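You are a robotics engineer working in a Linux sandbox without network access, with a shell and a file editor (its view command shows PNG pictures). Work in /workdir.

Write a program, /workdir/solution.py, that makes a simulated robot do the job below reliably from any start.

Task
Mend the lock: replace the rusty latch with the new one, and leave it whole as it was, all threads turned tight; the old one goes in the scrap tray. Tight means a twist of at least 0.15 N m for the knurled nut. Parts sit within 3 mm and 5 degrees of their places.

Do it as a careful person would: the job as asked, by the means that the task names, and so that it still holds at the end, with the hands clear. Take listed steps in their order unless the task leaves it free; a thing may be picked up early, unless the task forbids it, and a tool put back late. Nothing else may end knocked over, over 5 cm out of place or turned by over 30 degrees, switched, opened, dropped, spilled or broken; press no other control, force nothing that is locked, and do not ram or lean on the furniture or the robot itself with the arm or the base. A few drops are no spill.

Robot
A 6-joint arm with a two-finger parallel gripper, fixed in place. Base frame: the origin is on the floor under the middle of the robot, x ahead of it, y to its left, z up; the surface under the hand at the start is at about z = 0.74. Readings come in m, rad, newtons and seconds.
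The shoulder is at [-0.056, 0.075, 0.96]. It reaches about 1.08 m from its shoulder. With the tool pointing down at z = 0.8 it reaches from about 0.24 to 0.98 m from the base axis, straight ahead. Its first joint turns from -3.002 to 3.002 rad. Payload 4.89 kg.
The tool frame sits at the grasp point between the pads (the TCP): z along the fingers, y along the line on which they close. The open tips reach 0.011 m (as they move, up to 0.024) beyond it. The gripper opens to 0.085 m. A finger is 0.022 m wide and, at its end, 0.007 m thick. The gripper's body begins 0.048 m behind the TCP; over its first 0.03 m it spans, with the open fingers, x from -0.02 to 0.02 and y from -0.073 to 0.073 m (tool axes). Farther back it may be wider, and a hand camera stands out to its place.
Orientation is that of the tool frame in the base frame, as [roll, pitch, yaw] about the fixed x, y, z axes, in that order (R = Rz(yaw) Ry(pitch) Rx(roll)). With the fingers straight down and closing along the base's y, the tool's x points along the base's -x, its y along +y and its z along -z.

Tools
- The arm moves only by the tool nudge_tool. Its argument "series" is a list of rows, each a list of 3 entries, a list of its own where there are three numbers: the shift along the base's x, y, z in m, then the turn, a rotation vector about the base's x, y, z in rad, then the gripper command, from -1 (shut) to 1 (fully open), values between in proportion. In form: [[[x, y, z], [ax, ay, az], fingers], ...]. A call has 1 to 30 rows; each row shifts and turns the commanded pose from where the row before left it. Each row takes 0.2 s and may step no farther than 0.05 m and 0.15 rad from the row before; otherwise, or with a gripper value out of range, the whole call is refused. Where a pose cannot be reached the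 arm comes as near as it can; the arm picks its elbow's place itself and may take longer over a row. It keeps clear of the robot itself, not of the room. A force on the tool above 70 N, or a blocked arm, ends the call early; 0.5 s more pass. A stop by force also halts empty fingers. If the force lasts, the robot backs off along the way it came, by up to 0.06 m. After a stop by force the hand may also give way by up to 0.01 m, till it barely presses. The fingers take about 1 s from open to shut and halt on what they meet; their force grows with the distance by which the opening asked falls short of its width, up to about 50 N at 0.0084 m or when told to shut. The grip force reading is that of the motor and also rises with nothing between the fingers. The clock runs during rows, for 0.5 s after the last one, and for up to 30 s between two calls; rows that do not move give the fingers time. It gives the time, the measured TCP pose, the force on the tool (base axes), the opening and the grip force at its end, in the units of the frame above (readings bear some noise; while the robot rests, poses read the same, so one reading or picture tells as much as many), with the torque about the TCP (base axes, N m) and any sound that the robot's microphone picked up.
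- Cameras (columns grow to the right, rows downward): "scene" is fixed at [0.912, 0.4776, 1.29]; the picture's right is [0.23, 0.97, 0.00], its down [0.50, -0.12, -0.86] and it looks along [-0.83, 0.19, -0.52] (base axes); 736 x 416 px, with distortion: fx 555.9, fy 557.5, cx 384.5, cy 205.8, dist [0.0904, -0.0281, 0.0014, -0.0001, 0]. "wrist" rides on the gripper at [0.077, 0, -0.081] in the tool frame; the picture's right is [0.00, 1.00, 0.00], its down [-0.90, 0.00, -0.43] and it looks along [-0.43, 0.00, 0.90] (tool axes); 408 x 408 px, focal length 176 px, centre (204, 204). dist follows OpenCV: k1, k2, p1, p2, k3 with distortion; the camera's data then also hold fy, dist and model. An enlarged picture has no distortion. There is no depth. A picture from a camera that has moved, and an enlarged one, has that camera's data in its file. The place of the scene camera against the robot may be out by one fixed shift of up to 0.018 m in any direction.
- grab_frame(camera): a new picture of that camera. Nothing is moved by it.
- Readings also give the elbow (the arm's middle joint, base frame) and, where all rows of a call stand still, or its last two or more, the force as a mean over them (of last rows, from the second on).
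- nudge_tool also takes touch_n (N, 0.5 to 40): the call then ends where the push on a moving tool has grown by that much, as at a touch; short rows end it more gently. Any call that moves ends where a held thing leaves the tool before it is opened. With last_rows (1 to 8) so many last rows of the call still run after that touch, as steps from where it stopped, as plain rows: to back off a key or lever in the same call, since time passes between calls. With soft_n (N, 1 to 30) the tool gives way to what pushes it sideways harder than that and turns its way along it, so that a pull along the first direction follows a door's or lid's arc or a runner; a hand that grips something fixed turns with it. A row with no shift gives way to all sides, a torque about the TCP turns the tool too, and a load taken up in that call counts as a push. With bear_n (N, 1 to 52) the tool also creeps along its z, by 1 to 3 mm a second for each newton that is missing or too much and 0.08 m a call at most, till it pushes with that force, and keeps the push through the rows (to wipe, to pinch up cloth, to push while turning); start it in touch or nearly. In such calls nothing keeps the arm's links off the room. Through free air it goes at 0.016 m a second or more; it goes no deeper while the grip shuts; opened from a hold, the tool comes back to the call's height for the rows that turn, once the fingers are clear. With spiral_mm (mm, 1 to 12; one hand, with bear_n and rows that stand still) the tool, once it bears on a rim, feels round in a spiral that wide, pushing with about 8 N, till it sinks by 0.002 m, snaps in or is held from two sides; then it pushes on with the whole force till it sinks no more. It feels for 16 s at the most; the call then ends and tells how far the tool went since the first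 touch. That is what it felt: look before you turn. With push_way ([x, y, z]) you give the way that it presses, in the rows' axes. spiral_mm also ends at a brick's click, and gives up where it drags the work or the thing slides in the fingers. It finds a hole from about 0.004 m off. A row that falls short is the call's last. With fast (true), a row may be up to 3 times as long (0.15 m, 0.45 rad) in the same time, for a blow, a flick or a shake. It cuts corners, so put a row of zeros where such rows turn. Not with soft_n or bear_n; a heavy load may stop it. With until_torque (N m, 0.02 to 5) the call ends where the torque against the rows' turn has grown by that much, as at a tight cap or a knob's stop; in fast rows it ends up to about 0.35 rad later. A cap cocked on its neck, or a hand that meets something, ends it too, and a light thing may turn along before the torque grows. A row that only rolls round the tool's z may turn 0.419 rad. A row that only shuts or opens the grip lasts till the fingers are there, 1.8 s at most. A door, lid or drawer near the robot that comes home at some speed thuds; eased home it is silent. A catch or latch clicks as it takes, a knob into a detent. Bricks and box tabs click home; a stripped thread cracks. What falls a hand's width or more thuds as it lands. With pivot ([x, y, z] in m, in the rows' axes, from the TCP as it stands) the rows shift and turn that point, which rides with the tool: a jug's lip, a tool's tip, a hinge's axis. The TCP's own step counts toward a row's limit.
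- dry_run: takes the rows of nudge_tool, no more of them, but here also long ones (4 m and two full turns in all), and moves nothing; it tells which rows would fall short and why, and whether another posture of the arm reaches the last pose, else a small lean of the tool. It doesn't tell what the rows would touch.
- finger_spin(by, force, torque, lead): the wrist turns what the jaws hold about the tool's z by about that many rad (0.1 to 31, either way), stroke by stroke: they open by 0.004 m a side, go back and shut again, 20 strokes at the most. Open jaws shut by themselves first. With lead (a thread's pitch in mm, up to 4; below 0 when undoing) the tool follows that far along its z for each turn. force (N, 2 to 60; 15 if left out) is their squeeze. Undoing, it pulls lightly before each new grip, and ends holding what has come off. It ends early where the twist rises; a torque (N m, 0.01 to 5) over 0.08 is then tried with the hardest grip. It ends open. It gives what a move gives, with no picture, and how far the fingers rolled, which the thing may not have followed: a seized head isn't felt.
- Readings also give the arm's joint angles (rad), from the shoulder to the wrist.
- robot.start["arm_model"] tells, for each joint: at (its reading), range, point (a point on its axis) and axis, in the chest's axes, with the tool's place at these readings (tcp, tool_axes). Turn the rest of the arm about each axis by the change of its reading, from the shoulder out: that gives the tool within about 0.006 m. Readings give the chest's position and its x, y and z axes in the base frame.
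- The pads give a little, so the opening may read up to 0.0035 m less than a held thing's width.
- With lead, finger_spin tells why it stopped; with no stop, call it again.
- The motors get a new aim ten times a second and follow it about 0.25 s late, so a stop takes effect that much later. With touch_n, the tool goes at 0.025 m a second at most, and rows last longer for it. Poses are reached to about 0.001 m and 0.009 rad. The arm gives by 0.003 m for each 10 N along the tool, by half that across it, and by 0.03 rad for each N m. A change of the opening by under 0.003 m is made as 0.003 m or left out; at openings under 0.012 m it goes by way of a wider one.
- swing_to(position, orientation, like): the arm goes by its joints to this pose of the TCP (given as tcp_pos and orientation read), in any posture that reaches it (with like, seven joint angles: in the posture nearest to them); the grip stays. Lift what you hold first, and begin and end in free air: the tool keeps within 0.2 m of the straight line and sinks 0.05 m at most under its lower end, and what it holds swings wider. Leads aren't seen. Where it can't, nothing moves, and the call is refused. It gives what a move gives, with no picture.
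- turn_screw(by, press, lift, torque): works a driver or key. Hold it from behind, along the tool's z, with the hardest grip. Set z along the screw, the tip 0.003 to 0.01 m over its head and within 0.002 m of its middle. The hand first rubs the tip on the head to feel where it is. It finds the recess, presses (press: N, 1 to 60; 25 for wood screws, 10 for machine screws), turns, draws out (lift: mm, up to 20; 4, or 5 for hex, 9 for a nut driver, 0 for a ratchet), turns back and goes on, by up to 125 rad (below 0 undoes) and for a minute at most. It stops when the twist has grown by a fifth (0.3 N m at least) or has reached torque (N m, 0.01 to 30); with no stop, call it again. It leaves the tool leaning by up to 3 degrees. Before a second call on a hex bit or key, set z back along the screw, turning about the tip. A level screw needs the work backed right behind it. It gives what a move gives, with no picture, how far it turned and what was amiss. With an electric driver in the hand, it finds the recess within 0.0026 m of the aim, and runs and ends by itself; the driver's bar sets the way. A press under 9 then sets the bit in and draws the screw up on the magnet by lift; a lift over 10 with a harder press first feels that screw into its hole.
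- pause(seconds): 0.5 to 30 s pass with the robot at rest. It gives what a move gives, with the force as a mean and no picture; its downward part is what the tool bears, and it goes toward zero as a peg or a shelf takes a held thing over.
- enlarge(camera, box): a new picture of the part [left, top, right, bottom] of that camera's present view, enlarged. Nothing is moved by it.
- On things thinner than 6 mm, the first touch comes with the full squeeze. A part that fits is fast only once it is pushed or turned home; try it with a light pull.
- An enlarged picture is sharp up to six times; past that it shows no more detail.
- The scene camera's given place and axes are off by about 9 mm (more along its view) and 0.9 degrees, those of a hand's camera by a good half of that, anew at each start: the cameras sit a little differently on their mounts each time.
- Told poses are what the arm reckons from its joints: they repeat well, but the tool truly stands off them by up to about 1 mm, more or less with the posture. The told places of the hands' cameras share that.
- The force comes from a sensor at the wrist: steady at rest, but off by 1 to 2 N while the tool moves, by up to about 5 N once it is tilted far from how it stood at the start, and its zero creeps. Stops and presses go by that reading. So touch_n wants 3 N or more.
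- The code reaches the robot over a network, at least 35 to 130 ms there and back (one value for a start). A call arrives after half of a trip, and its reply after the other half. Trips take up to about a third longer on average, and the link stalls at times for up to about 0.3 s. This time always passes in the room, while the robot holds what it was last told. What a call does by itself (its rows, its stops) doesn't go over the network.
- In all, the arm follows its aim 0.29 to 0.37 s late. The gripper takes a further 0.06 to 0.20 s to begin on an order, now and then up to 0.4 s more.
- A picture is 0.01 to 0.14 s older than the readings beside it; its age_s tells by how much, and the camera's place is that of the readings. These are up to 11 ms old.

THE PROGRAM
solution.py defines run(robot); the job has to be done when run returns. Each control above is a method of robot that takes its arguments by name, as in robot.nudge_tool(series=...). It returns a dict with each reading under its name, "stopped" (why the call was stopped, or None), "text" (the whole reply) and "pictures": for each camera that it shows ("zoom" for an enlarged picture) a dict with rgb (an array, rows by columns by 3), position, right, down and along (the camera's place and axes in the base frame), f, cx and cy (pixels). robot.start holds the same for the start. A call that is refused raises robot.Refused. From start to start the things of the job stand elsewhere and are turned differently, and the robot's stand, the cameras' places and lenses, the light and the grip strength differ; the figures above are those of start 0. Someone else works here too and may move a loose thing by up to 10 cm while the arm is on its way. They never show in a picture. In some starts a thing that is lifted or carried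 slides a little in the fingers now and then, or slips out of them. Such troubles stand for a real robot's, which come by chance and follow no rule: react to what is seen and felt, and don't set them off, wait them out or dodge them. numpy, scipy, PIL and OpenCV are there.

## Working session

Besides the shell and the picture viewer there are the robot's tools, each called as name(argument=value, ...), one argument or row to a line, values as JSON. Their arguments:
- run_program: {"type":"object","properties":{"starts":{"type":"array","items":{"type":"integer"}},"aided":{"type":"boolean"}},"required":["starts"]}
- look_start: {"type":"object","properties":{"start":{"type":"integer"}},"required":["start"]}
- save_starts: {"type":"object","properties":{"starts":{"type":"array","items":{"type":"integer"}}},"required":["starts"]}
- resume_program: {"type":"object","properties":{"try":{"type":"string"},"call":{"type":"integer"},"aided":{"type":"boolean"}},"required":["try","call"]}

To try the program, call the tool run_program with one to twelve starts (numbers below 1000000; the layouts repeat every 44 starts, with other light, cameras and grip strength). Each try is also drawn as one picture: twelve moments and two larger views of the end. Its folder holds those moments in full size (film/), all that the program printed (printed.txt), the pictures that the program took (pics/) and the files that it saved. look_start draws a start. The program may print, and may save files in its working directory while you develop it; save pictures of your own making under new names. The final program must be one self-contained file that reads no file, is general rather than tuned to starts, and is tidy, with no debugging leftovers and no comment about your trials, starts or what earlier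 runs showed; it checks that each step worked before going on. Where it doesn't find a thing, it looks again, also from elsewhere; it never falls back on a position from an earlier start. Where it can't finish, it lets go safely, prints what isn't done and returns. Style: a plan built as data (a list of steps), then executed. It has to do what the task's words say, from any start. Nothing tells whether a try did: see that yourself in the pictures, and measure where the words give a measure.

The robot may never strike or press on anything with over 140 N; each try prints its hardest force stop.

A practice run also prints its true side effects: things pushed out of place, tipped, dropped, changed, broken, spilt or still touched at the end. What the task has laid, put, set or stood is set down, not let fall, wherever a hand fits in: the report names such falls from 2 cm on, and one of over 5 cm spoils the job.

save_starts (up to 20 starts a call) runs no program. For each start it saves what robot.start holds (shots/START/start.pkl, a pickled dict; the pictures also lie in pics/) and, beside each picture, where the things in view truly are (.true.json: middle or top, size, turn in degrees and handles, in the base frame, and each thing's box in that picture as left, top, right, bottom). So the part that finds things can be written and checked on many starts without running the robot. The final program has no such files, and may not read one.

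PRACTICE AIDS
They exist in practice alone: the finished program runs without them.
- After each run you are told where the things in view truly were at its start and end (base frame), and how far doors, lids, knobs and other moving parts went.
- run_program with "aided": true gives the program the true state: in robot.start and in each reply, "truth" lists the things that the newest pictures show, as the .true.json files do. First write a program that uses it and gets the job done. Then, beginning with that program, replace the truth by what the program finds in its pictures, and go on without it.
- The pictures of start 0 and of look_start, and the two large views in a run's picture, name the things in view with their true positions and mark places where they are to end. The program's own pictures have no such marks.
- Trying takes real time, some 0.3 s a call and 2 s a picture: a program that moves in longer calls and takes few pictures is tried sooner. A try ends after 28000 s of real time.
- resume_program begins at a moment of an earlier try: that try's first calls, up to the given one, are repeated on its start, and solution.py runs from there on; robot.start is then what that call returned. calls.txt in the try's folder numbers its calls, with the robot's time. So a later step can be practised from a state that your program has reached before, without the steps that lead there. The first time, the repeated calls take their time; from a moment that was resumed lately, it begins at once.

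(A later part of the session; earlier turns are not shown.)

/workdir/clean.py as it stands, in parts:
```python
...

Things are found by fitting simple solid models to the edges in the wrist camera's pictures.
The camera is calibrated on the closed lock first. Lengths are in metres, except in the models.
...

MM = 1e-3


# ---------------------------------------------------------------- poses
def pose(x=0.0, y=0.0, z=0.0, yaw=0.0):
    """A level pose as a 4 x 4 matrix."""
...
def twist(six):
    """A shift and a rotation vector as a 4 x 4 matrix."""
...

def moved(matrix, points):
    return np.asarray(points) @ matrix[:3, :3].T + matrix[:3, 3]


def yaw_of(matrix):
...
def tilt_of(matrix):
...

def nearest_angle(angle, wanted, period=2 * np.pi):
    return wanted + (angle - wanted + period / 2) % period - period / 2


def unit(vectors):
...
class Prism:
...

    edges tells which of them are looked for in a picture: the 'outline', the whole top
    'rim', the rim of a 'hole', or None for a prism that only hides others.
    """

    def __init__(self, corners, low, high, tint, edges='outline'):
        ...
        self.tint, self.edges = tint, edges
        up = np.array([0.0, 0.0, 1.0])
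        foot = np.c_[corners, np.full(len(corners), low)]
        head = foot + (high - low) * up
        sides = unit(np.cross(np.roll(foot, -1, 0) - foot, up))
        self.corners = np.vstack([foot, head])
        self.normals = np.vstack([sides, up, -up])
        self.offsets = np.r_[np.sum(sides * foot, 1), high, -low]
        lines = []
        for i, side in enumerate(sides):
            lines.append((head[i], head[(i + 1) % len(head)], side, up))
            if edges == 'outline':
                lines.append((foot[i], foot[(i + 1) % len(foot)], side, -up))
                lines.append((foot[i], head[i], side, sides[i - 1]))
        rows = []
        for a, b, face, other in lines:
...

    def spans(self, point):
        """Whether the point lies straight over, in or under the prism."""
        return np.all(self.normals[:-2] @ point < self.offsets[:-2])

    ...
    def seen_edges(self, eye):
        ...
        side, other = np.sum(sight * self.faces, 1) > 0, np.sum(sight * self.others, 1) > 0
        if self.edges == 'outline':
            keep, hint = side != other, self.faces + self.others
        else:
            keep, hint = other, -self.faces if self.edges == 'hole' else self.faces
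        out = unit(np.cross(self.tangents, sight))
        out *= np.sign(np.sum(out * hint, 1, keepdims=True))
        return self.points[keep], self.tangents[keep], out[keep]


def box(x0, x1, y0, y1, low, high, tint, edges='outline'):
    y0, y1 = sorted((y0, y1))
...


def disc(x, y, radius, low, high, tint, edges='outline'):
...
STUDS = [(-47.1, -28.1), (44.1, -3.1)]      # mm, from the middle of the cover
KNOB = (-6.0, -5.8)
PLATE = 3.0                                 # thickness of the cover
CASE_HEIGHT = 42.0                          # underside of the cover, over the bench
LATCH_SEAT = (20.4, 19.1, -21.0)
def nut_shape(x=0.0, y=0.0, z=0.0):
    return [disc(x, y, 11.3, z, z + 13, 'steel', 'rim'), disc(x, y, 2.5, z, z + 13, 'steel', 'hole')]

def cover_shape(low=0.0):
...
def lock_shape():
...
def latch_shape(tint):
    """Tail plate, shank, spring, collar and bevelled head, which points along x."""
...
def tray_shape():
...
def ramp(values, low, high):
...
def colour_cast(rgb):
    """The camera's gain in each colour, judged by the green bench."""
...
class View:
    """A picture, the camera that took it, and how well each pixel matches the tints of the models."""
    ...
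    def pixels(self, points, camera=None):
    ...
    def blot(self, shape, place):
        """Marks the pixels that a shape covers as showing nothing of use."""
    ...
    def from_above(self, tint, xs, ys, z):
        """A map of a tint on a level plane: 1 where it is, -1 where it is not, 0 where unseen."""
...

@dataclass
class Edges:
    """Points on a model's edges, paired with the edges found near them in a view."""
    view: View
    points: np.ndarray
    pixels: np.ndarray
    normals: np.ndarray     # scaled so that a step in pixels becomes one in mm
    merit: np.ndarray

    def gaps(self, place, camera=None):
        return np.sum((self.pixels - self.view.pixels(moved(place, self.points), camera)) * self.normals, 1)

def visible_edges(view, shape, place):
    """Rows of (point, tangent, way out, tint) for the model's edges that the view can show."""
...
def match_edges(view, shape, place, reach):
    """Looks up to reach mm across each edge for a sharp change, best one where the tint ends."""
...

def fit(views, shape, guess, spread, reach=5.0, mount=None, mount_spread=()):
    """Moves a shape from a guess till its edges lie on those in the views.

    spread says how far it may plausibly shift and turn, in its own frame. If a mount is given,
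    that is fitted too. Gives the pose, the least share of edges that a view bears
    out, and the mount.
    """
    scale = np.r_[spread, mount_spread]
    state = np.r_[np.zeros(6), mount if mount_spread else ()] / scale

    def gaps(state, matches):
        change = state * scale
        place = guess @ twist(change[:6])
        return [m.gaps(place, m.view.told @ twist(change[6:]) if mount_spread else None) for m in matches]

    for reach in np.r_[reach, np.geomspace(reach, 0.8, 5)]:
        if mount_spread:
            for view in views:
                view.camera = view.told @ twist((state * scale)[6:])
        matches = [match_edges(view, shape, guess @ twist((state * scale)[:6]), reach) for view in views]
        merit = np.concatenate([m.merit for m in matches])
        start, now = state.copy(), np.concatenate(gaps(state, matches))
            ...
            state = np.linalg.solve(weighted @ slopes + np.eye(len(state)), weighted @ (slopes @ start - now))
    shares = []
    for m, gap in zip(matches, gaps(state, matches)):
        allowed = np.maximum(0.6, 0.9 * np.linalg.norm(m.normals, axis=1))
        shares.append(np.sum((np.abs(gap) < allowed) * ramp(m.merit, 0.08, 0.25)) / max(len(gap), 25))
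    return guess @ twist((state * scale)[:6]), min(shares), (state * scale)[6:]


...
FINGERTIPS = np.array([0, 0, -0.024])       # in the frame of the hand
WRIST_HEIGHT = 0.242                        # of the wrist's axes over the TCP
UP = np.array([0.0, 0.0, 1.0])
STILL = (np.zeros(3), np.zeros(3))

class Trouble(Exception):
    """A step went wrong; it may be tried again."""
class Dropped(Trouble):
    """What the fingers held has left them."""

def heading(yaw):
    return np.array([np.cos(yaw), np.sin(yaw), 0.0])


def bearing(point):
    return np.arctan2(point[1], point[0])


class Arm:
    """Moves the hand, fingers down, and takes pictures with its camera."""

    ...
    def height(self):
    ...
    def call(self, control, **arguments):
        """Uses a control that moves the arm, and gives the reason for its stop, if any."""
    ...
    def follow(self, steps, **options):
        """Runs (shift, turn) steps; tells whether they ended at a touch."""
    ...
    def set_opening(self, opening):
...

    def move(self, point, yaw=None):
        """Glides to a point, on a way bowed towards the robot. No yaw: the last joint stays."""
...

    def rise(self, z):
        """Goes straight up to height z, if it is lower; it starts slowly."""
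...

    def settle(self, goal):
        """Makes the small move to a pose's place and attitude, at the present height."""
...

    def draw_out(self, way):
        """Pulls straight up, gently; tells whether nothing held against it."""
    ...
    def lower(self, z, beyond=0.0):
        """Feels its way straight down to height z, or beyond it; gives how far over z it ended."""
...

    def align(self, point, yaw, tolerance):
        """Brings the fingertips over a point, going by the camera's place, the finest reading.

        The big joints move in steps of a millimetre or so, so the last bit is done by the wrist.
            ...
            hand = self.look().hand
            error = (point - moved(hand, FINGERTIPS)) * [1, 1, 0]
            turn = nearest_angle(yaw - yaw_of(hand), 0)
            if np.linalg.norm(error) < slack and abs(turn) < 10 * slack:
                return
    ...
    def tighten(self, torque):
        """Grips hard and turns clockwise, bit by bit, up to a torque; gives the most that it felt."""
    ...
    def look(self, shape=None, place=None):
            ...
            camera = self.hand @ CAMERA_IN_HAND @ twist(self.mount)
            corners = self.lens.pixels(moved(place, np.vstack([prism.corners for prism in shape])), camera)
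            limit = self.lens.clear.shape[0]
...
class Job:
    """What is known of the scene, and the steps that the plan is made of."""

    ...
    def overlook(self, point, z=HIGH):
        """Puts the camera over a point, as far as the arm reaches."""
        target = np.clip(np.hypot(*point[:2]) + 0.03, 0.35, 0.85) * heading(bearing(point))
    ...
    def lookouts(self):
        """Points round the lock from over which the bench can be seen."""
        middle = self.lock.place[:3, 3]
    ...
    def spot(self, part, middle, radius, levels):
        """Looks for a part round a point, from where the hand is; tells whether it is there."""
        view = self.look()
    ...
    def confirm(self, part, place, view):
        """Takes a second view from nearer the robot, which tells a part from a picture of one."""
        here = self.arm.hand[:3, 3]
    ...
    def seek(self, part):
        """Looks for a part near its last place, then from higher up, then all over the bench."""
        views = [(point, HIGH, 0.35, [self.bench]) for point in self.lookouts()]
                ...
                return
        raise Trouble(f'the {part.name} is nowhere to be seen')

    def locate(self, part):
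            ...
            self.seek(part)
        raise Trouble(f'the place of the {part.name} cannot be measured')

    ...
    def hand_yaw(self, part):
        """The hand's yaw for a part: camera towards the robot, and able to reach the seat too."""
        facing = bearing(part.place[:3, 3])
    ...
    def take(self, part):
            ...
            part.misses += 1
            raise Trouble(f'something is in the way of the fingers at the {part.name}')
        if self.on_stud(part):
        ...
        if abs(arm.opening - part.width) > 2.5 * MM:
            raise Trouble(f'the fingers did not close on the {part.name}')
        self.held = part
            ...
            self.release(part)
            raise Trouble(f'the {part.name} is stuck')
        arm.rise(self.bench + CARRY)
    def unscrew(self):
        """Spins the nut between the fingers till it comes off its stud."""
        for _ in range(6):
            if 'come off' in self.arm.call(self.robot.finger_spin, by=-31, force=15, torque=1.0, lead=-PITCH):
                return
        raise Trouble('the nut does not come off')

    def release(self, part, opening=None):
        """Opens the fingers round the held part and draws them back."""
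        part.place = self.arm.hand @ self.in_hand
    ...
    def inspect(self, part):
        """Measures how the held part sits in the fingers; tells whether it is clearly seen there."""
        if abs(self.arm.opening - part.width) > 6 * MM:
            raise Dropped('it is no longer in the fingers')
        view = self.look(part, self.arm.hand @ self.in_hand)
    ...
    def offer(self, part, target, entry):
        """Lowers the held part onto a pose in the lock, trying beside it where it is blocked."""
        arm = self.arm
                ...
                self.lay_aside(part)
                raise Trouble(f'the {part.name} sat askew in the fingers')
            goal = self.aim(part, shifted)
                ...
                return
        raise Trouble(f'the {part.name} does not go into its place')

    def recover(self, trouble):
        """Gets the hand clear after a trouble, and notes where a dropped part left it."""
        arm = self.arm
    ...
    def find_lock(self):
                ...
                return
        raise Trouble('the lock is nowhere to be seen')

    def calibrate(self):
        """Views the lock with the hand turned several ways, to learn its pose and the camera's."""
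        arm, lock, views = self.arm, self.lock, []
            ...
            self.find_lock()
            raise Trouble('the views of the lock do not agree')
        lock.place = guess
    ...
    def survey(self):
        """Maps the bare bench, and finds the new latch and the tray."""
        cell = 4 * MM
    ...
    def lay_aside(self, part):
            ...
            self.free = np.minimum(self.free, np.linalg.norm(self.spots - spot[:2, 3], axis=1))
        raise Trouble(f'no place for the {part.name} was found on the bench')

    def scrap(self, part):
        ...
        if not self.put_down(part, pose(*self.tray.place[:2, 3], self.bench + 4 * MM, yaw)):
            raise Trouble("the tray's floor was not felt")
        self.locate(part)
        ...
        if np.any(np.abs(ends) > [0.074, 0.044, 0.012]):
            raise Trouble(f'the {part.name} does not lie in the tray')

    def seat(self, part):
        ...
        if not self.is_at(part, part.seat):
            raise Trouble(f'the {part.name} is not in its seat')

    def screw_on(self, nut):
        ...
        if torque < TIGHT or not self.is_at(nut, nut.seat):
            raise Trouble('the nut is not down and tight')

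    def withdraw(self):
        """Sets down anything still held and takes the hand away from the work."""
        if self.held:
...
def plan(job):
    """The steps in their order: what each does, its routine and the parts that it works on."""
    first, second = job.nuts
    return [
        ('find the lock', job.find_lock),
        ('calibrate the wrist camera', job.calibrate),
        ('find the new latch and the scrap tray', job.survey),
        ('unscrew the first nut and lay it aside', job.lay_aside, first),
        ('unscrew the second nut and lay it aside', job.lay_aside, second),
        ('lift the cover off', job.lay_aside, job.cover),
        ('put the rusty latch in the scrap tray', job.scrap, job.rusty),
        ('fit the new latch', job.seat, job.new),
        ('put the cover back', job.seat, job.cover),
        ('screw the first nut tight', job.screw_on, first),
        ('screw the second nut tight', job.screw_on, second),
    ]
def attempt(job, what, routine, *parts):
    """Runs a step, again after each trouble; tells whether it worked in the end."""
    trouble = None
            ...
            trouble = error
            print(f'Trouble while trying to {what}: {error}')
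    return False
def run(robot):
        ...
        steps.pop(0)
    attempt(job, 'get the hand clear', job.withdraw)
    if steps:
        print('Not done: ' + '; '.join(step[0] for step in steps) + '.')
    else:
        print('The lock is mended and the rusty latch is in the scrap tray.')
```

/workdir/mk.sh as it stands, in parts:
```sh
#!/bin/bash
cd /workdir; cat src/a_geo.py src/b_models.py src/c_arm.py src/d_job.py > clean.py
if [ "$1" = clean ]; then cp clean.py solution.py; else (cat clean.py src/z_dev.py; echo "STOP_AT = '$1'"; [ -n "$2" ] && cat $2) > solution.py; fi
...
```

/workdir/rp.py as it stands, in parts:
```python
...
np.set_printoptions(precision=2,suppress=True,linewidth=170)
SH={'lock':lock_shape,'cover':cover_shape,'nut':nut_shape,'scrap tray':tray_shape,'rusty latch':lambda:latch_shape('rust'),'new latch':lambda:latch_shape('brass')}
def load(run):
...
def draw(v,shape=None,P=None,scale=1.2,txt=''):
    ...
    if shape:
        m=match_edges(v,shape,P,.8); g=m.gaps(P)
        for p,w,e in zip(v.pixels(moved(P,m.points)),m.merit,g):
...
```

```bash
cd /workdir && rm -rf src_v2 && cp -r src src_v2 && python3 - <<'E'
def sub(fn,a,b):
    s=open(fn).read(); assert s.count(a)==1,(fn,a,s.count(a)); open(fn,'w').write(s.replace(a,b))
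G='src/a_geo.py'; M='src/b_models.py'; A='src/c_arm.py'
sub(G,"MM = 1e-3\n","MM = 1e-3\nUP = np.array([0.0, 0.0, 1.0])\n")
sub(G,'''def moved(matrix, points):''','''def turned(x=0.0, y=0.0, z=0.0):
    """A rotation vector as a 4 x 4 matrix."""
    return twist([0.0, 0.0, 0.0, x, y, z])


def moved(matrix, points):''')
sub(G,'''def nearest_angle(''','''def lean_of(matrix):
    """The rotation vector that is left of a pose's attitude once its yaw is taken out."""
    return Rotation.from_matrix((pose(yaw=-yaw_of(matrix)) @ matrix)[:3, :3]).as_rotvec()


def turn_between(start, end):
    """The rotation vector that takes one direction to another."""
    return unit(np.cross(start, end)) * np.arccos(np.clip(start @ end, -1, 1))


def heading(yaw):
    return np.array([np.cos(yaw), np.sin(yaw), 0.0])


def bearing(point):
    return np.arctan2(point[1], point[0])


def nearest_angle(''')
sub(G,'''    edges tells which of them are looked for in a picture: the 'outline', the whole top
    'rim', the rim of a 'hole', or None for a prism that only hides others.
''','''    edges tells which of them are looked for in a picture: the 'outline', the 'rim' of the end
    face (and the outline, seen from the side), the rim of a 'hole', or None: it only hides others.
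''')
sub(G,'''        up = np.array([0.0, 0.0, 1.0])
''','')
s=open(G).read()
s=s.replace("(high - low) * up","(high - low) * UP").replace("- foot, up))","- foot, UP))").replace("[sides, up, -up]","[sides, UP, -UP]")
open(G,'w').write(s)
sub(G,'''            lines.append((head[i], head[(i + 1) % len(head)], side, up))
            if edges == 'outline':
                lines.append((foot[i], foot[(i + 1) % len(foot)], side, -up))
                lines.append((foot[i], head[i], side, sides[i - 1]))
''','''            j = (i + 1) % len(sides)
            lines += [(head[i], head[j], side, UP), (foot[i], foot[j], side, -UP), (foot[i], head[i], side, sides[i - 1])]
''')
sub(G,'''    def spans(self, point):
        """Whether the point lies straight over, in or under the prism."""
        return np.all(self.normals[:-2] @ point < self.offsets[:-2])''','''    def spans(self, point):
        """Whether the point lies straight over, in or under the prism, or nearly."""
        return np.all(self.normals[:-2] @ point < self.offsets[:-2] + MM)''')
sub(G,'''        if self.edges == 'outline':
            keep, hint = side != other, self.faces + self.others
        else:
            keep, hint = other, -self.faces if self.edges == 'hole' else self.faces
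        out = unit(np.cross(self.tangents, sight))
''','''        outline, rim = side != other, other & (np.abs(self.others[:, 2]) > 0.5)
        hint = self.faces + self.others * outline[:, None]
        if self.edges == 'outline':
            keep = outline
        elif self.edges == 'rim':
            keep = rim | outline if abs(unit(sight.mean(0))[2]) < 0.68 else rim
        else:
            keep, hint = rim, -self.faces
        out = unit(np.cross(self.tangents, sight))
''')
sub(G,'''def box(x0,''','''def corners_of(shape, place):
    return moved(place, np.vstack([prism.corners for prism in shape]))


def box(x0,''')
sub(M,'''    return [disc(x, y, 11.3, z, z + 13, 'steel', 'rim'), disc(x, y, 2.5, z, z + 13, 'steel', 'hole')]''',
'''    """Knurled head, the collar under it, and the bore."""
    return [disc(x, y, 11.3, z + 3, z + 13, 'steel', 'rim'),
            disc(x, y, 6.8, z, z + 3, 'steel', 'rim'),
            disc(x, y, 2.5, z, z + 13, 'steel', 'hole')]''')
sub(M,'''def visible_edges(''','''@dataclass
class Fit:
    place: np.ndarray
    share: float            # the least share of the model's edges that a view bears out
    evidence: float         # edge points borne out, less those that are not
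    mount: np.ndarray


def visible_edges(''')
sub(M,'''def fit(views, shape, guess, spread, reach=5.0, mount=None, mount_spread=()):
    """Moves a shape from a guess till its edges lie on those in the views.

    spread says how far it may plausibly shift and turn, in its own frame. If a mount is given,
    that is fitted too. Gives the pose, the least share of edges that a view bears
    out, and the mount.
    """
    scale = np.r_[spread, mount_spread]
    state = np.r_[np.zeros(6), mount if mount_spread else ()] / scale

    def gaps(state, matches):
        change = state * scale
        place = guess @ twist(change[:6])
        return [m.gaps(place, m.view.told @ twist(change[6:]) if mount_spread else None) for m in matches]

    for reach in np.r_[reach, np.geomspace(reach, 0.8, 5)]:
        if mount_spread:
            for view in views:
                view.camera = view.told @ twist((state * scale)[6:])
        matches = [match_edges(view, shape, guess @ twist((state * scale)[:6]), reach) for view in views]
''','''def fit(views, shape, guess, spread, reach=5.0, pivot=None, mount=()):
    """Moves a shape from a guess till its edges lie on those in the views.

    spread says how far it may plausibly shift and turn, in its own frame or that of a pivot.
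    If the camera's mount is given, that is fitted too, and spread has six more entries for it.
    """
    pivot = guess if pivot is None else pivot
    hung = np.linalg.inv(pivot) @ guess
    state = np.r_[np.zeros(6), mount] / spread

    def place(state):
        return pivot @ twist((state * spread)[:6]) @ hung

    def camera(state, view):
        return view.told @ twist((state * spread)[6:]) if len(mount) else view.camera

    def gaps(state, matches):
        return [m.gaps(place(state), camera(state, m.view)) for m in matches]

    for reach in np.r_[reach, np.geomspace(reach, 0.8, 5)]:
        for view in views:
            view.camera = camera(state, view)
        matches = [match_edges(view, shape, place(state), reach) for view in views]
''')
sub(M,'''    shares = []
    for m, gap in zip(matches, gaps(state, matches)):
        allowed = np.maximum(0.6, 0.9 * np.linalg.norm(m.normals, axis=1))
        shares.append(np.sum((np.abs(gap) < allowed) * ramp(m.merit, 0.08, 0.25)) / max(len(gap), 25))
    return guess @ twist((state * scale)[:6]), min(shares), (state * scale)[6:]
''','''    support = [(np.abs(gap) < np.maximum(0.6, 0.9 * np.linalg.norm(m.normals, axis=1))) * ramp(m.merit, 0.08, 0.25)
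               for m, gap in zip(matches, gaps(state, matches))]
    return Fit(place(state), min(each.sum() / max(len(each), 25) for each in support),
               np.sum(2 * np.concatenate(support) - 1), (state * spread)[6:])
''')
sub(M,"    def gaps(self, place, camera=None):","    def gaps(self, place, camera):")
sub(A,'''UP = np.array([0.0, 0.0, 1.0])
''','''REACH = 0.9             # from the first joint's axis, with the fingers down
''')
sub(A,'''def heading(yaw):
    return np.array([np.cos(yaw), np.sin(yaw), 0.0])


def bearing(point):
    return np.arctan2(point[1], point[0])


''','')
s=open(A).read()
a=s.index("    def move(self"); b=s.index("    def rise(self")
s=s[:a]+'''    def reaches(self, point):
        return np.linalg.norm(point[:2] - self.robot.start['arm_model']['point'][0][:2]) < REACH

    def move(self, goal):
        """Glides to a pose, on a way bowed towards the robot, without winding up the wrist."""
        hand, joints = self.hand, self.reading['joint angles']
        way = goal[:3, 3] - hand[:3, 3]
        facing = joints[0] + nearest_angle(bearing(goal[:3, 3]) - bearing(hand[:3, 3]), 0)
        first, last = nearest_angle(yaw_of(hand), joints[0] - joints[-1]), nearest_angle(yaw_of(goal), facing)
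        tilt = lean_of(goal) - lean_of(hand)
        count = int(1.5 * max(np.linalg.norm(way) / 0.035, abs(last - first) / 0.12, np.linalg.norm(tilt) / 0.05)) + 1
        share = np.linspace(0, 1, count + 1)[:, None]
        share = share ** 2 * (3 - 2 * share)
        bow = -0.15 * np.linalg.norm(way[:2]) * heading(bearing(goal[:3, 3]))
        shifts = np.diff(share * way + np.sin(np.pi * share) * bow, axis=0)
        attitudes = (Rotation.from_rotvec((first + share * (last - first)) * UP)
                     * Rotation.from_rotvec(lean_of(hand) + share * tilt))
        self.follow(list(zip(shifts, (attitudes[1:] * attitudes[:-1].inv()).as_rotvec())) + [STILL])

    def hover(self, goal):
        """Moves straight over a pose and takes on its attitude, at the present height."""
        self.move(pose(z=self.height - goal[2, 3]) @ goal)

    def travel(self, point, yaw):
        """Goes to a point, fingers down, by the higher of the two ends' levels."""
        goal = pose(*point, yaw)
        self.rise(point[2])
        self.hover(goal)
        if self.height > point[2] + 3 * MM:
            self.move(goal)

'''+s[b:]
a=s.index("    def settle(self"); b=s.index("    def draw_out(self")
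s=s[:a]+s[b:]
open(A,'w').write(s)
sub(A,'''    def align(self, point, yaw, tolerance):
        """Brings the fingertips over a point, going by the camera's place, the finest reading.
''','''    def align(self, goal, tolerance):
        """Brings the fingertips over those of a pose, going by the camera's place, the finest reading.
''')
sub(A,'''            error = (point - moved(hand, FINGERTIPS)) * [1, 1, 0]
            turn = nearest_angle(yaw - yaw_of(hand), 0)
''','''            error = (moved(goal, FINGERTIPS) - moved(hand, FINGERTIPS)) * [1, 1, 0]
            turn = nearest_angle(yaw_of(goal) - yaw_of(hand), 0)
''')
sub(A,"self.lens.pixels(moved(place, np.vstack([prism.corners for prism in shape])), camera)","self.lens.pixels(corners_of(shape, place), camera)")
sub(A,'"""Moves the hand, fingers down, and takes pictures with its camera."""','"""Moves the hand and takes pictures with its camera."""')
E
cat > src/d_job.py <<'E'


# ---------------------------------------------------------------- the parts

BENCH = 0.74
PITCH = 0.8             # mm, of the studs' thread


@dataclass(eq=False)
class Part:
    name: str
    shape: list
    period: float               # the turn after which it looks the same (0: it is round)
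    ways: tuple = ((0, 0),)     # roll and yaw, in degrees, of the ways in which it can lie
    grip: tuple = (0, 0, 0)     # mm: the middle of what the fingers close on
    round_grip: bool = False
    width: float = 0.0          # the opening that holds it
    depth: float = 0.0          # how far the fingertips go past the grip's middle
    room: float = 0.12          # radius of free bench that it and the fingers need
    entry: float = 0.0          # its height over its seat where it meets its guides
    place: np.ndarray = None    # where it was last seen
    seat: np.ndarray = None     # where it belongs in the lock
    misses: int = 0

    def middle(self, place=None):
        return moved(self.place if place is None else place, np.array(self.grip) * MM)

    def lowest(self, place):
        return corners_of(self.shape, place)[:, 2].min()

    def laid(self, attitude, point):
        """The pose with an attitude that rests on the level of a point, centred over it."""
        centre = corners_of(self.shape, attitude)
        return pose(*(point[:2] - (centre.min(0) + centre.max(0))[:2] / 2), point[2] - self.lowest(attitude)) @ attitude

    def best_fit(self, views, guess, reach):
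        """Fits the part to views, from a guess and from each way in which it could lie there."""
        corners = corners_of(self.shape, guess)
        point = np.r_[(corners.min(0) + corners.max(0))[:2] / 2, corners[:, 2].min()]
        starts = [guess] + [self.laid(pose(yaw=yaw_of(guess) + yaw) @ turned(x=roll), point)
                            for roll, yaw in np.radians(self.ways)]
        return max((fit(views, self.shape, start, LOOSE, reach) for start in starts), key=lambda each: each.evidence)

    def is_at(self, seat, slack=2.5 * MM):
        offset = np.linalg.inv(seat) @ self.place
        askew = max(abs(yaw_of(offset)), tilt_of(offset)) if self.period else tilt_of(offset) / 2
        return np.linalg.norm(offset[:2, 3]) < slack and abs(offset[2, 3]) < slack + MM / 2 and askew < 0.06


def nut_part():
    ways = [(0, 0), (180, 0)] + [(90, yaw) for yaw in range(0, 360, 30)]
    return Part('nut', nut_shape(), 0, ways, (0, 0, 8), True, width=0.021, depth=0.0058, room=0.055, entry=0.006)


def cover_part():
    ways = [(0, 0), (0, 180)]
    return Part('cover', cover_shape(), 2 * np.pi, ways, (*KNOB, 13), True, width=0.026, depth=0.0075, room=0.1, entry=0.008)


def latch_part(name, tint):
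    ways = [(roll, yaw) for roll in (0, 90, 180, 270) for yaw in (0, 180)]
    return Part(name, latch_shape(tint), 2 * np.pi, ways, (5.5, 0, 6.4), width=0.01, depth=0.0037, room=0.08, entry=0.021)


# ---------------------------------------------------------------- the job

HIGH = 1.05             # the hand is over everything on the bench
LOOK = BENCH + 0.11     # height of the TCP for a close look
CLEAR = BENCH + 0.071   # a part is carried with its underside this high, just over the lock
CASE_OPENING = 0.015    # there is no more room for the fingers beside the latch
ASKEW = 0.15            # a part that tilts more in the fingers is set down and taken anew
LEANS = np.array([[-0.72, -0.52, 0], [0.72, 0.87, 0]])      # how far the hand can lean, close to the bench
SNUG, AIMED_AT, TIGHT = 0.25, 0.29, 0.19                    # N m: spun on, tightened, the least that will do

LOOSE = [0.01, 0.01, 0.01, 0.06, 0.06, 0.1]                 # spreads: shifts, then turns
HELD = [0.005, 0.001, 0.004, 0.005, 0.05, 0.03]
UNCALIBRATED = [0.02, 0.02, 0.0005, 0.002, 0.002, 0.1] + [0.006] * 3 + [0.01] * 3
BORNE_OUT = 0.6         # share of a model's edges that a picture has to show


class Job:
    """What is known of the scene, and the steps that the plan is made of."""

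    def __init__(self, robot):
        self.robot, self.arm = robot, Arm(robot)
        self.lock = Part('lock', lock_shape(), 2 * np.pi, [(0, 180)])
        self.tray = Part('scrap tray', tray_shape(), np.pi)
        self.cover, self.nuts = cover_part(), [nut_part() for _ in STUDS]
        self.rusty, self.new = latch_part('rusty latch', 'rust'), latch_part('new latch', 'brass')
        self.spots = self.free = None       # points of the bench and the free radius round each
        self.held = self.in_hand = None     # the part in the fingers and its pose in the hand

    # ---- finding things

    def look(self, part=None, place=None):
        """A view, enlarged round a part if one is given; anything else that is held is left out."""
        view = self.arm.look(part.shape, place) if part else self.arm.look()
        if self.held and self.held is not part:
            view.blot(self.held.shape, view.hand @ self.in_hand)
        return view

    def overlook(self, point, z=HIGH):
        """Puts the camera over a point, as far as the arm reaches."""
        target = np.clip(np.hypot(*point[:2]) + 0.03, 0.35, 0.85) * heading(bearing(point))
        self.arm.travel(target + z * UP, bearing(point))

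    def lookouts(self):
        """Points round the lock from over which the bench can be seen."""
        middle = self.lock.place[:3, 3]
        out, left = heading(bearing(middle)), heading(bearing(middle) + np.pi / 2)
        return [middle - near * out + side * left for near, side in
                ((0.18, 0.2), (0.18, -0.15), (0, 0), (0.35, 0), (0, 0.35), (0, -0.35), (0.35, 0.4), (0.35, -0.4))]

    def spot(self, part, middle, radius, levels):
        """Looks for a part round a point, from where the hand is; tells whether it is there."""
        view = self.look()
        for other in self.nuts:
            if part in self.nuts and other is not part:
                view.blot(other.shape, other.place)
        cell = max(2 * MM, radius / 130)
        hits = [hit for z in levels for hit in search(view, part.shape, middle, radius, z, part.period, cell)]
        for score, guess in sorted(hits, key=lambda hit: -hit[0])[:6]:
            if score < 0.25:
                break
            close = self.look(part, guess)
            found = part.best_fit([close], guess, 8)
            if found.share > BORNE_OUT and self.confirm(part, found.place, close):
                return True
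        return False

    def confirm(self, part, place, view):
        """Takes a second view from nearer the robot, which tells a part from a picture of one."""
        here = self.arm.hand
        self.arm.move(pose(*-0.04 * heading(bearing(here[:3, 3]))) @ here)
        found = part.best_fit([view, self.look(part, place)], place, 8)
        if found.share < BORNE_OUT or not -0.02 < part.lowest(found.place) - BENCH < 0.06:
            self.arm.move(here)
            return False
        part.place = found.place
        return True

    def seek(self, part):
        """Looks for a part near its last place, then from higher up, then all over the bench."""
        views = [(point, HIGH, 0.35, [BENCH]) for point in self.lookouts()]
        if part.place is not None:
            levels = BENCH + np.array([0, 0.021, 0.045])        # bench, lock case, cover
            views[:0] = [(part.place[:3, 3], BENCH + z, z, levels) for z in (0.15, 0.24)]
        if not self.held:
            self.arm.set_opening(0.085)
        for point, z, radius, levels in views:
            self.overlook(point, z)
            if self.spot(part, point, radius, levels):
                return
        raise Trouble(f'the {part.name} is nowhere to be seen')

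    def locate(self, part):
        """Measures where and how a part lies from two close views; the hand ends over it."""
        arm = self.arm
        for _ in range(3):
            point, yaw, views = part.middle(), self.hand_yaw(part), []
            point[2] = max(LOOK, point[2] + 0.05, self.carrying_height() if self.held else 0)
            if not self.held and arm.opening < 0.05:
                arm.rise(point[2])
                arm.set_opening(0.06)
            aside = point + 0.045 * heading(yaw)
            for stand in (aside if arm.reaches(aside) else point - 0.045 * heading(bearing(point)), point):
                arm.travel(stand, yaw)
                views.append(self.look(part, part.place))
            found = part.best_fit(views, part.place, 5)
            if found.share > BORNE_OUT:
                part.place = found.place
                return
            self.seek(part)
        raise Trouble(f'the place of the {part.name} cannot be measured')

    def on_stud(self, part):
        return part in self.nuts and any(part.is_at(nut.seat @ pose(z=3 * MM), 4 * MM) for nut in self.nuts)

    def in_tray(self, part):
        ends = moved(np.linalg.inv(self.tray.place) @ part.place, [[-0.05, 0, 0.007], [0.05, 0, 0.007]])
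        return np.all(np.abs(ends) < [0.074, 0.044, 0.02])

    def free_spot(self, part, room):
        """A point of bare bench near the lock, on the robot's side."""
        middle, free = self.lock.place[:3, 3], self.free
        for other in (self.tray, self.cover, self.rusty, self.new, *self.nuts):
            if other is not part:
                free = np.minimum(free, np.linalg.norm(self.spots - other.place[:2, 3], axis=1) - other.room + 0.025)
        cost = np.linalg.norm(self.spots - (middle - 0.1 * heading(bearing(middle)))[:2], axis=1)
        if part in self.nuts:       # not where bigger parts will be carried over them
            for end in (self.tray.place[:3, 3], self.new.place[:3, 3], self.free_spot(self.cover, self.cover.room)):
                way = np.linspace(middle[:2], end[:2], 12)
                cost += 2 * np.maximum(0.11 - np.linalg.norm(self.spots[:, None] - way, axis=2).min(1), 0)
        return np.r_[self.spots[np.argmin(cost + 20 * np.maximum(room - free, 0))], BENCH]

    # ---- taking parts

    def hand_yaw(self, part):
        """The hand's yaw for a part: camera towards the robot, and able to reach the seat too."""
        if part.round_grip and ASKEW < tilt_of(part.place) < np.pi - ASKEW:
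            return bearing(-part.place[:3, 2])
        if not part.period:
            return bearing(part.place[:3, 3]) + (0, np.pi / 3, -np.pi / 3, np.pi / 2)[part.misses % 4]

        def cost(flip):
            twists = [abs(nearest_angle(yaw_of(place) + flip - bearing(place[:3, 3]), 0))
                      for place in (part.place, part.seat) if place is not None]
            return twists[0] + 10 * max(0, max(twists) - 2.6)
        return yaw_of(part.place) + min((0, np.pi), key=cost)

    def grasp(self, part, lean):
        """The pose of the hand that takes a part as it lies. A leaning hand leans across the arm."""
        middle = part.middle()
        yaw = bearing(middle) + np.pi / 2 if lean else self.hand_yaw(part)
        depth = min(part.depth, middle[2] - part.lowest(part.place) - 1.5 * MM - 7 * MM * abs(lean))
        return pose(*middle, yaw) @ turned(y=lean) @ pose(-8 * MM * lean, 0, -FINGERTIPS[2] - depth)

    def gripped(self, part):
        """A part's pose in the hand, once the pads have centred and squared it."""
        place = np.linalg.inv(self.arm.hand) @ part.place
        middle, across = part.middle(place), place[1, :3]
        face = across * ([1, 1, 0] if part.round_grip else np.abs(across) == np.abs(across).max())
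        square = turned(*turn_between(place[:3, :3] @ unit(face), np.array([0, 1, 0])))
        return pose(middle[0], 0, middle[2]) @ square @ pose(*-middle) @ place

    def carrying_height(self):
        return CLEAR - min(self.held.lowest(self.in_hand), FINGERTIPS[2])

    def pick(self, part, lean=0.0):
        """Takes a part as it lies, unscrewing it if need be, and lifts it."""
        if self.held is part:
            return
        arm = self.arm
        self.locate(part)
        goal = self.grasp(part, lean)
        in_case = not part.round_grip and part.is_at(part.seat, 6 * MM)
        if in_case:
            goal[:3, 3] -= 0.7 * MM * self.lock.place[:3, 1]
        arm.set_opening(CASE_OPENING if in_case else part.width + (0.015, 0.007)[part.misses % 2])
        arm.hover(goal)
        if arm.lower(goal[2, 3] + 0.026) < 4 * MM:
            arm.align(goal, 0.45 * MM if in_case else 0.7 * MM)
            arm.lower(goal[2, 3])
        if arm.height > goal[2, 3] + 4 * MM + 0.01 * np.sin(tilt_of(part.place)) * (part is self.cover):
            part.misses += 1
            raise Trouble(f'something is in the way of the fingers at the {part.name}')
        if self.on_stud(part):
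            self.unscrew()
            part.place = arm.hand @ np.linalg.inv(goal) @ part.place
        arm.set_opening(0)
        if abs(arm.opening - part.width) > 4 * MM:
            raise Trouble(f'the fingers did not close on the {part.name}')
        self.held, self.in_hand = part, self.gripped(part)
        if not arm.draw_out(part.entry + 4 * MM):
            self.release(part)
            raise Trouble(f'the {part.name} is stuck')
        arm.rise(self.carrying_height() + 0.03 * abs(lean))

    def unscrew(self):
        """Spins the nut between the fingers till it comes off its stud."""
        for _ in range(12):
            stopped = self.arm.call(self.robot.finger_spin, by=-31, force=15, torque=1.0, lead=-PITCH)
            if 'come off' in stopped:
                return
            if self.arm.opening < 0.015:
                break
        raise Trouble('the nut does not come off')

    def take(self, part):
        """Takes a part upright. One that has tipped over is righted on the bench, a quarter turn at a time."""
        lean = 0.0
        for _ in range(6):
            self.pick(part, lean)
            if tilt_of(self.in_hand) < ASKEW:
                return
            self.park(part)
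            lean = LEANS[0, 1] if part.round_grip and tilt_of(part.place) > 2.5 else 0.0
        raise Trouble(f'the {part.name} cannot be set upright')

    def inspect(self, part):
        """Measures how the held part sits in the fingers; tells whether it is clearly seen there."""
        if abs(self.arm.opening - part.width) > 6 * MM:
            raise Dropped('it is no longer in the fingers')
        view = self.look(part, self.arm.hand @ self.in_hand)
        found = fit([view], part.shape, view.hand @ self.in_hand, HELD, pivot=view.hand @ pose(*part.middle(self.in_hand)))
        if found.share > BORNE_OUT:
            self.in_hand = np.linalg.inv(view.hand) @ found.place
        return found.share > BORNE_OUT

    # ---- putting parts

    def release(self, part, opening=None):
        """Opens the fingers round the held part and draws them back."""
        arm = self.arm
        part.place, self.held = arm.hand @ self.in_hand, None
        arm.set_opening(opening or part.width + 0.012)
        arm.follow([(0.004 * arm.hand[:3, 2], STILL[1])] * 6)
        arm.rise(LOOK)

    def righting(self, leans):
        """The lean of the hand, within limits, that best rights the held part; none if it is no use."""
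        wanted = turn_between(self.in_hand[:3, 2], UP)
        lean = np.clip(wanted, *leans)
        return lean * (np.linalg.norm(wanted - lean) < 1.95)

    def put_down(self, part, point, yaw, leans=LEANS):
        """Sets the held part down on a surface, by feel; tells whether that was where it should be."""
        def goal():
            attitude = pose(yaw=yaw) @ turned(*self.righting(leans))
            return part.laid(attitude @ self.in_hand, point) @ np.linalg.inv(self.in_hand)

        self.arm.travel(np.r_[goal()[:2, 3], self.carrying_height()], yaw)
        self.inspect(part)
        self.arm.hover(goal())
        if not -6.5 * MM < self.arm.lower(goal()[2, 3], beyond=8 * MM) < 8 * MM:
            self.arm.rise(self.carrying_height())
            return False
        self.release(part)
        return True

    def park(self, part):
        """Sets the held part down on a free spot of the bench, and sees how it lies there."""
        tipped = tilt_of(self.in_hand) > ASKEW
        for _ in range(4):
            spot, yaw = self.free_spot(part, 0.11 if tipped else part.room), yaw_of(self.arm.hand)
            if tipped:      # the hand is to lean across the arm
                roll, pitch, _ = np.abs(self.righting(LEANS))
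                yaw = nearest_angle(bearing(spot) + np.pi / 2 * (pitch >= roll), yaw, np.pi)
            if self.put_down(part, spot, yaw):
                return self.locate(part)
            self.free = np.minimum(self.free, np.linalg.norm(self.spots - spot[:2], axis=1))
        raise Trouble(f'no place for the {part.name} was found on the bench')

    def offer(self, part, target, entry):
        """Lowers the held part onto a pose in the lock, trying beside it where it is blocked."""
        def goal(x, y):
            if part.period:
                return target @ pose(x * MM, y * MM) @ np.linalg.inv(self.in_hand)
            return pose(*moved(target, [x * MM, y * MM, 0]), bearing(target[:3, 3])) @ pose(*-self.in_hand[:3, 3])

        arm = self.arm
        for aside in ((0, 0), (0, 0), (0.8, 0), (0, 0.8), (0, -0.8), (-0.8, 0), (1, -1), (1, 1), (-1, 1), (-1, -1)):
            arm.travel(np.r_[goal(*aside)[:2, 3], self.carrying_height()], yaw_of(goal(*aside)))
            if not self.inspect(part) or tilt_of(self.in_hand) > (ASKEW if part.period else ASKEW / 2):
                self.park(part)
                raise Trouble(f'the {part.name} sat askew in the fingers')
            seated = goal(*aside)
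            arm.hover(seated)
            if arm.lower(seated[2, 3] + entry + 3 * MM) < 2 * MM:
                arm.align(seated, 0.35 * MM if part.period else 0.55 * MM)
                if arm.lower(seated[2, 3], beyond=4 * MM) < 4 * MM:
                    return
        self.park(part)
        raise Trouble(f'the {part.name} does not go into its place')

    def recover(self, trouble):
        """Gets the hand clear after a trouble, and notes where a dropped part left it."""
        arm = self.arm
        if isinstance(trouble, Dropped) and self.held:
            part, self.held = self.held, None
            part.place = pose(*arm.hand[:2, 3], BENCH, yaw_of(arm.hand @ self.in_hand))
            arm.call(self.robot.pause, seconds=2)
        if not self.held:
            arm.set_opening(arm.opening + 0.005)
        arm.rise(self.carrying_height() if self.held else LOOK)

    # ---- the steps

    def find_lock(self):
        level = BENCH + CASE_HEIGHT * MM
        picture = self.robot.grab_frame(camera='scene')['pictures']['scene']
        scene = View(picture, colour_cast(picture['rgb']))
        hints = [place[:3, 3] for _, place in search(scene, self.lock.shape, (0.2, 0), 1.0, level, 2 * np.pi, 4 * MM)]
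        for hint in hints + [0.65 * heading(angle) for angle in (0.7, 1.4, 0, -0.7, -1.4)]:
            self.overlook(hint)
            if self.spot(self.lock, hint, 0.35, [level]):
                return
        raise Trouble('the lock is nowhere to be seen')

    def calibrate(self):
        """Views the lock with the hand turned several ways, to learn its pose and the camera's."""
        arm, lock, views = self.arm, self.lock, []
        level = pose(*lock.place[:2, 3], BENCH + CASE_HEIGHT * MM, yaw_of(lock.place))
        for degrees, z, ahead in ((0, 0.2, -0.02), (-45, 0.17, 0.02), (-90, 0.12, 0.035),
                                  (0, 0.12, 0.045), (45, 0.17, 0), (90, 0.12, 0.025)):
            yaw = bearing(level[:3, 3]) + np.radians(degrees)
            arm.travel(np.r_[level[:2, 3], BENCH + z] + ahead * heading(yaw), yaw)
            views.append(self.look(lock, lock.place))
            found = fit(views, lock.shape, level, UNCALIBRATED, 12, mount=arm.mount)
            lock.place, arm.mount = found.place, found.mount
            level = pose(*lock.place[:2, 3], level[2, 3], yaw_of(lock.place))
        if found.share < BORNE_OUT:
            arm.mount = np.zeros(6)
            self.find_lock()
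            raise Trouble('the views of the lock do not agree')
        lock.place = self.cover.seat = self.cover.place = level
        self.rusty.seat = self.new.seat = self.rusty.place = level @ pose(*np.array(LATCH_SEAT) * MM)
        for nut, (x, y) in zip(self.nuts, STUDS):
            nut.seat = nut.place = level @ pose(x * MM, y * MM, PLATE * MM)

    def survey(self):
        """Maps the bare bench, and finds the new latch and the tray."""
        cell = 4 * MM
        xs, ys = (centre + np.arange(-0.5, 0.5, cell) for centre in self.lock.place[:2, 3])
        bare = []
        for point in self.lookouts()[1::-1]:
            self.overlook(point)
            bare.append(self.look().from_above('bench', xs, ys, BENCH))
        free = cv2.distanceTransform((np.max(bare, 0) > 0.2).astype(np.uint8), cv2.DIST_L2, 5) * cell
        spots = np.stack(np.meshgrid(xs, ys, indexing='ij'), -1)
        handy = np.abs(np.linalg.norm(spots, axis=-1) - 0.62) < 0.27
        self.spots, self.free = spots[handy], free[handy]
        for part in (self.new, self.tray):
            self.seek(part)

    def lay_aside(self, part):
        self.pick(part)
        self.park(part)

    def scrap(self, part):
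        if self.held is not part:
            self.locate(part)
            if self.in_tray(part):
                return
        self.pick(part)
        self.locate(self.tray)
        yaw = nearest_angle(yaw_of(self.tray.place), yaw_of(self.arm.hand), np.pi)
        if not self.put_down(part, np.r_[self.tray.place[:2, 3], BENCH + 4 * MM], yaw, np.outer([-1, 1], [0, 0.5, 0])):
            raise Trouble("the tray's floor was not felt")
        self.locate(self.tray)
        self.locate(part)
        if not self.in_tray(part):
            raise Trouble(f'the {part.name} does not lie in the tray')

    def seat(self, part):
        self.take(part)
        self.offer(part, part.seat, part.entry)
        self.release(part, CASE_OPENING if part is self.new else None)
        self.locate(part)
        if not part.is_at(part.seat):
            raise Trouble(f'the {part.name} is not in its seat')

    def screw_on(self, nut):
        self.take(nut)
        self.offer(nut, nut.seat @ pose(z=nut.entry), 0)
        for _ in range(4):
            if self.arm.call(self.robot.finger_spin, by=31, force=15, torque=SNUG, lead=PITCH):
                break
        torque = self.arm.tighten(AIMED_AT)
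        self.release(nut)
        self.locate(nut)
        if torque < TIGHT or not nut.is_at(nut.seat):
            raise Trouble('the nut is not down and tight')

    def withdraw(self):
        """Sets down anything still held and takes the hand away from the work."""
        if self.held:
            self.park(self.held)
        self.arm.rise(HIGH)


def plan(job):
    """The steps in their order: what each does, its routine and the parts that it works on."""
    first, second = job.nuts
    return [
        ('find the lock', job.find_lock),
        ('calibrate the wrist camera', job.calibrate),
        ('find the new latch and the scrap tray', job.survey),
        ('unscrew the first nut and lay it aside', job.lay_aside, first),
        ('unscrew the second nut and lay it aside', job.lay_aside, second),
        ('lift the cover off', job.lay_aside, job.cover),
        ('put the rusty latch in the scrap tray', job.scrap, job.rusty),
        ('fit the new latch', job.seat, job.new),
        ('put the cover back', job.seat, job.cover),
        ('screw the first nut tight', job.screw_on, first),
        ('screw the second nut tight', job.screw_on, second),
    ]


def attempt(job, what, routine, *parts):
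    """Runs a step, again after each trouble; tells whether it worked in the end."""
    trouble = None
    for _ in range(8):
        try:
            if trouble:
                job.recover(trouble)
            routine(*parts)
            return True
        except (Trouble, job.robot.Refused) as error:
            trouble = error
            print(f'Trouble while trying to {what}: {error}')
    return False


def run(robot):
    job = Job(robot)
    steps = plan(job)
    while steps and attempt(job, *steps[0]):
        steps.pop(0)
    attempt(job, 'get the hand clear', job.withdraw)
    if steps:
        print('Not done: ' + '; '.join(step[0] for step in steps) + '.')
    else:
        print('The lock is mended and the rusty latch is in the scrap tray.')
E
cat > src/z_dev.py <<'E'


# ================================================================ development harness
import pickle as _pickle, time as _time, sys as _sys, copy as _copy
_log = open('log.txt', 'w'); _rec = []; _state = {}; _saved = {}
def _L(*a): print(f"{_state.get('t', 0):6.1f}", *a, file=_log, flush=True)
def _P(T): return f"({T[0,3]*1e3:.1f} {T[1,3]*1e3:.1f} {T[2,3]*1e3:.1f} | " + ' '.join(f'{a:.1f}' for a in Rotation.from_matrix(T[:3, :3]).as_euler('xyz', degrees=True)) + ')'
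class _Robot:
    def __init__(s, robot): s._r = robot; s.start = dict(robot.start); s.Refused = robot.Refused; s.n = 0
    def __getattr__(s, name):
        def f(**kw):
            r = getattr(s._r, name)(**kw); s.n += 1; _state['t'] = r.get('time', _state.get('t', 0))
            if r.get('pictures') and name in ('grab_frame', 'enlarge'):
                _state['pic'] = len(_rec); _rec.append(dict(call=s.n, pic=next(iter(r['pictures'].values())), truth=r.get('truth'), w=_state.get('w', .085)))
                _state['truth'] = r.get('truth')
            else:
                _state['w'] = r['gripper_width']
                if r['stopped'] or name != 'nudge_tool' or 'touch_n' in kw:
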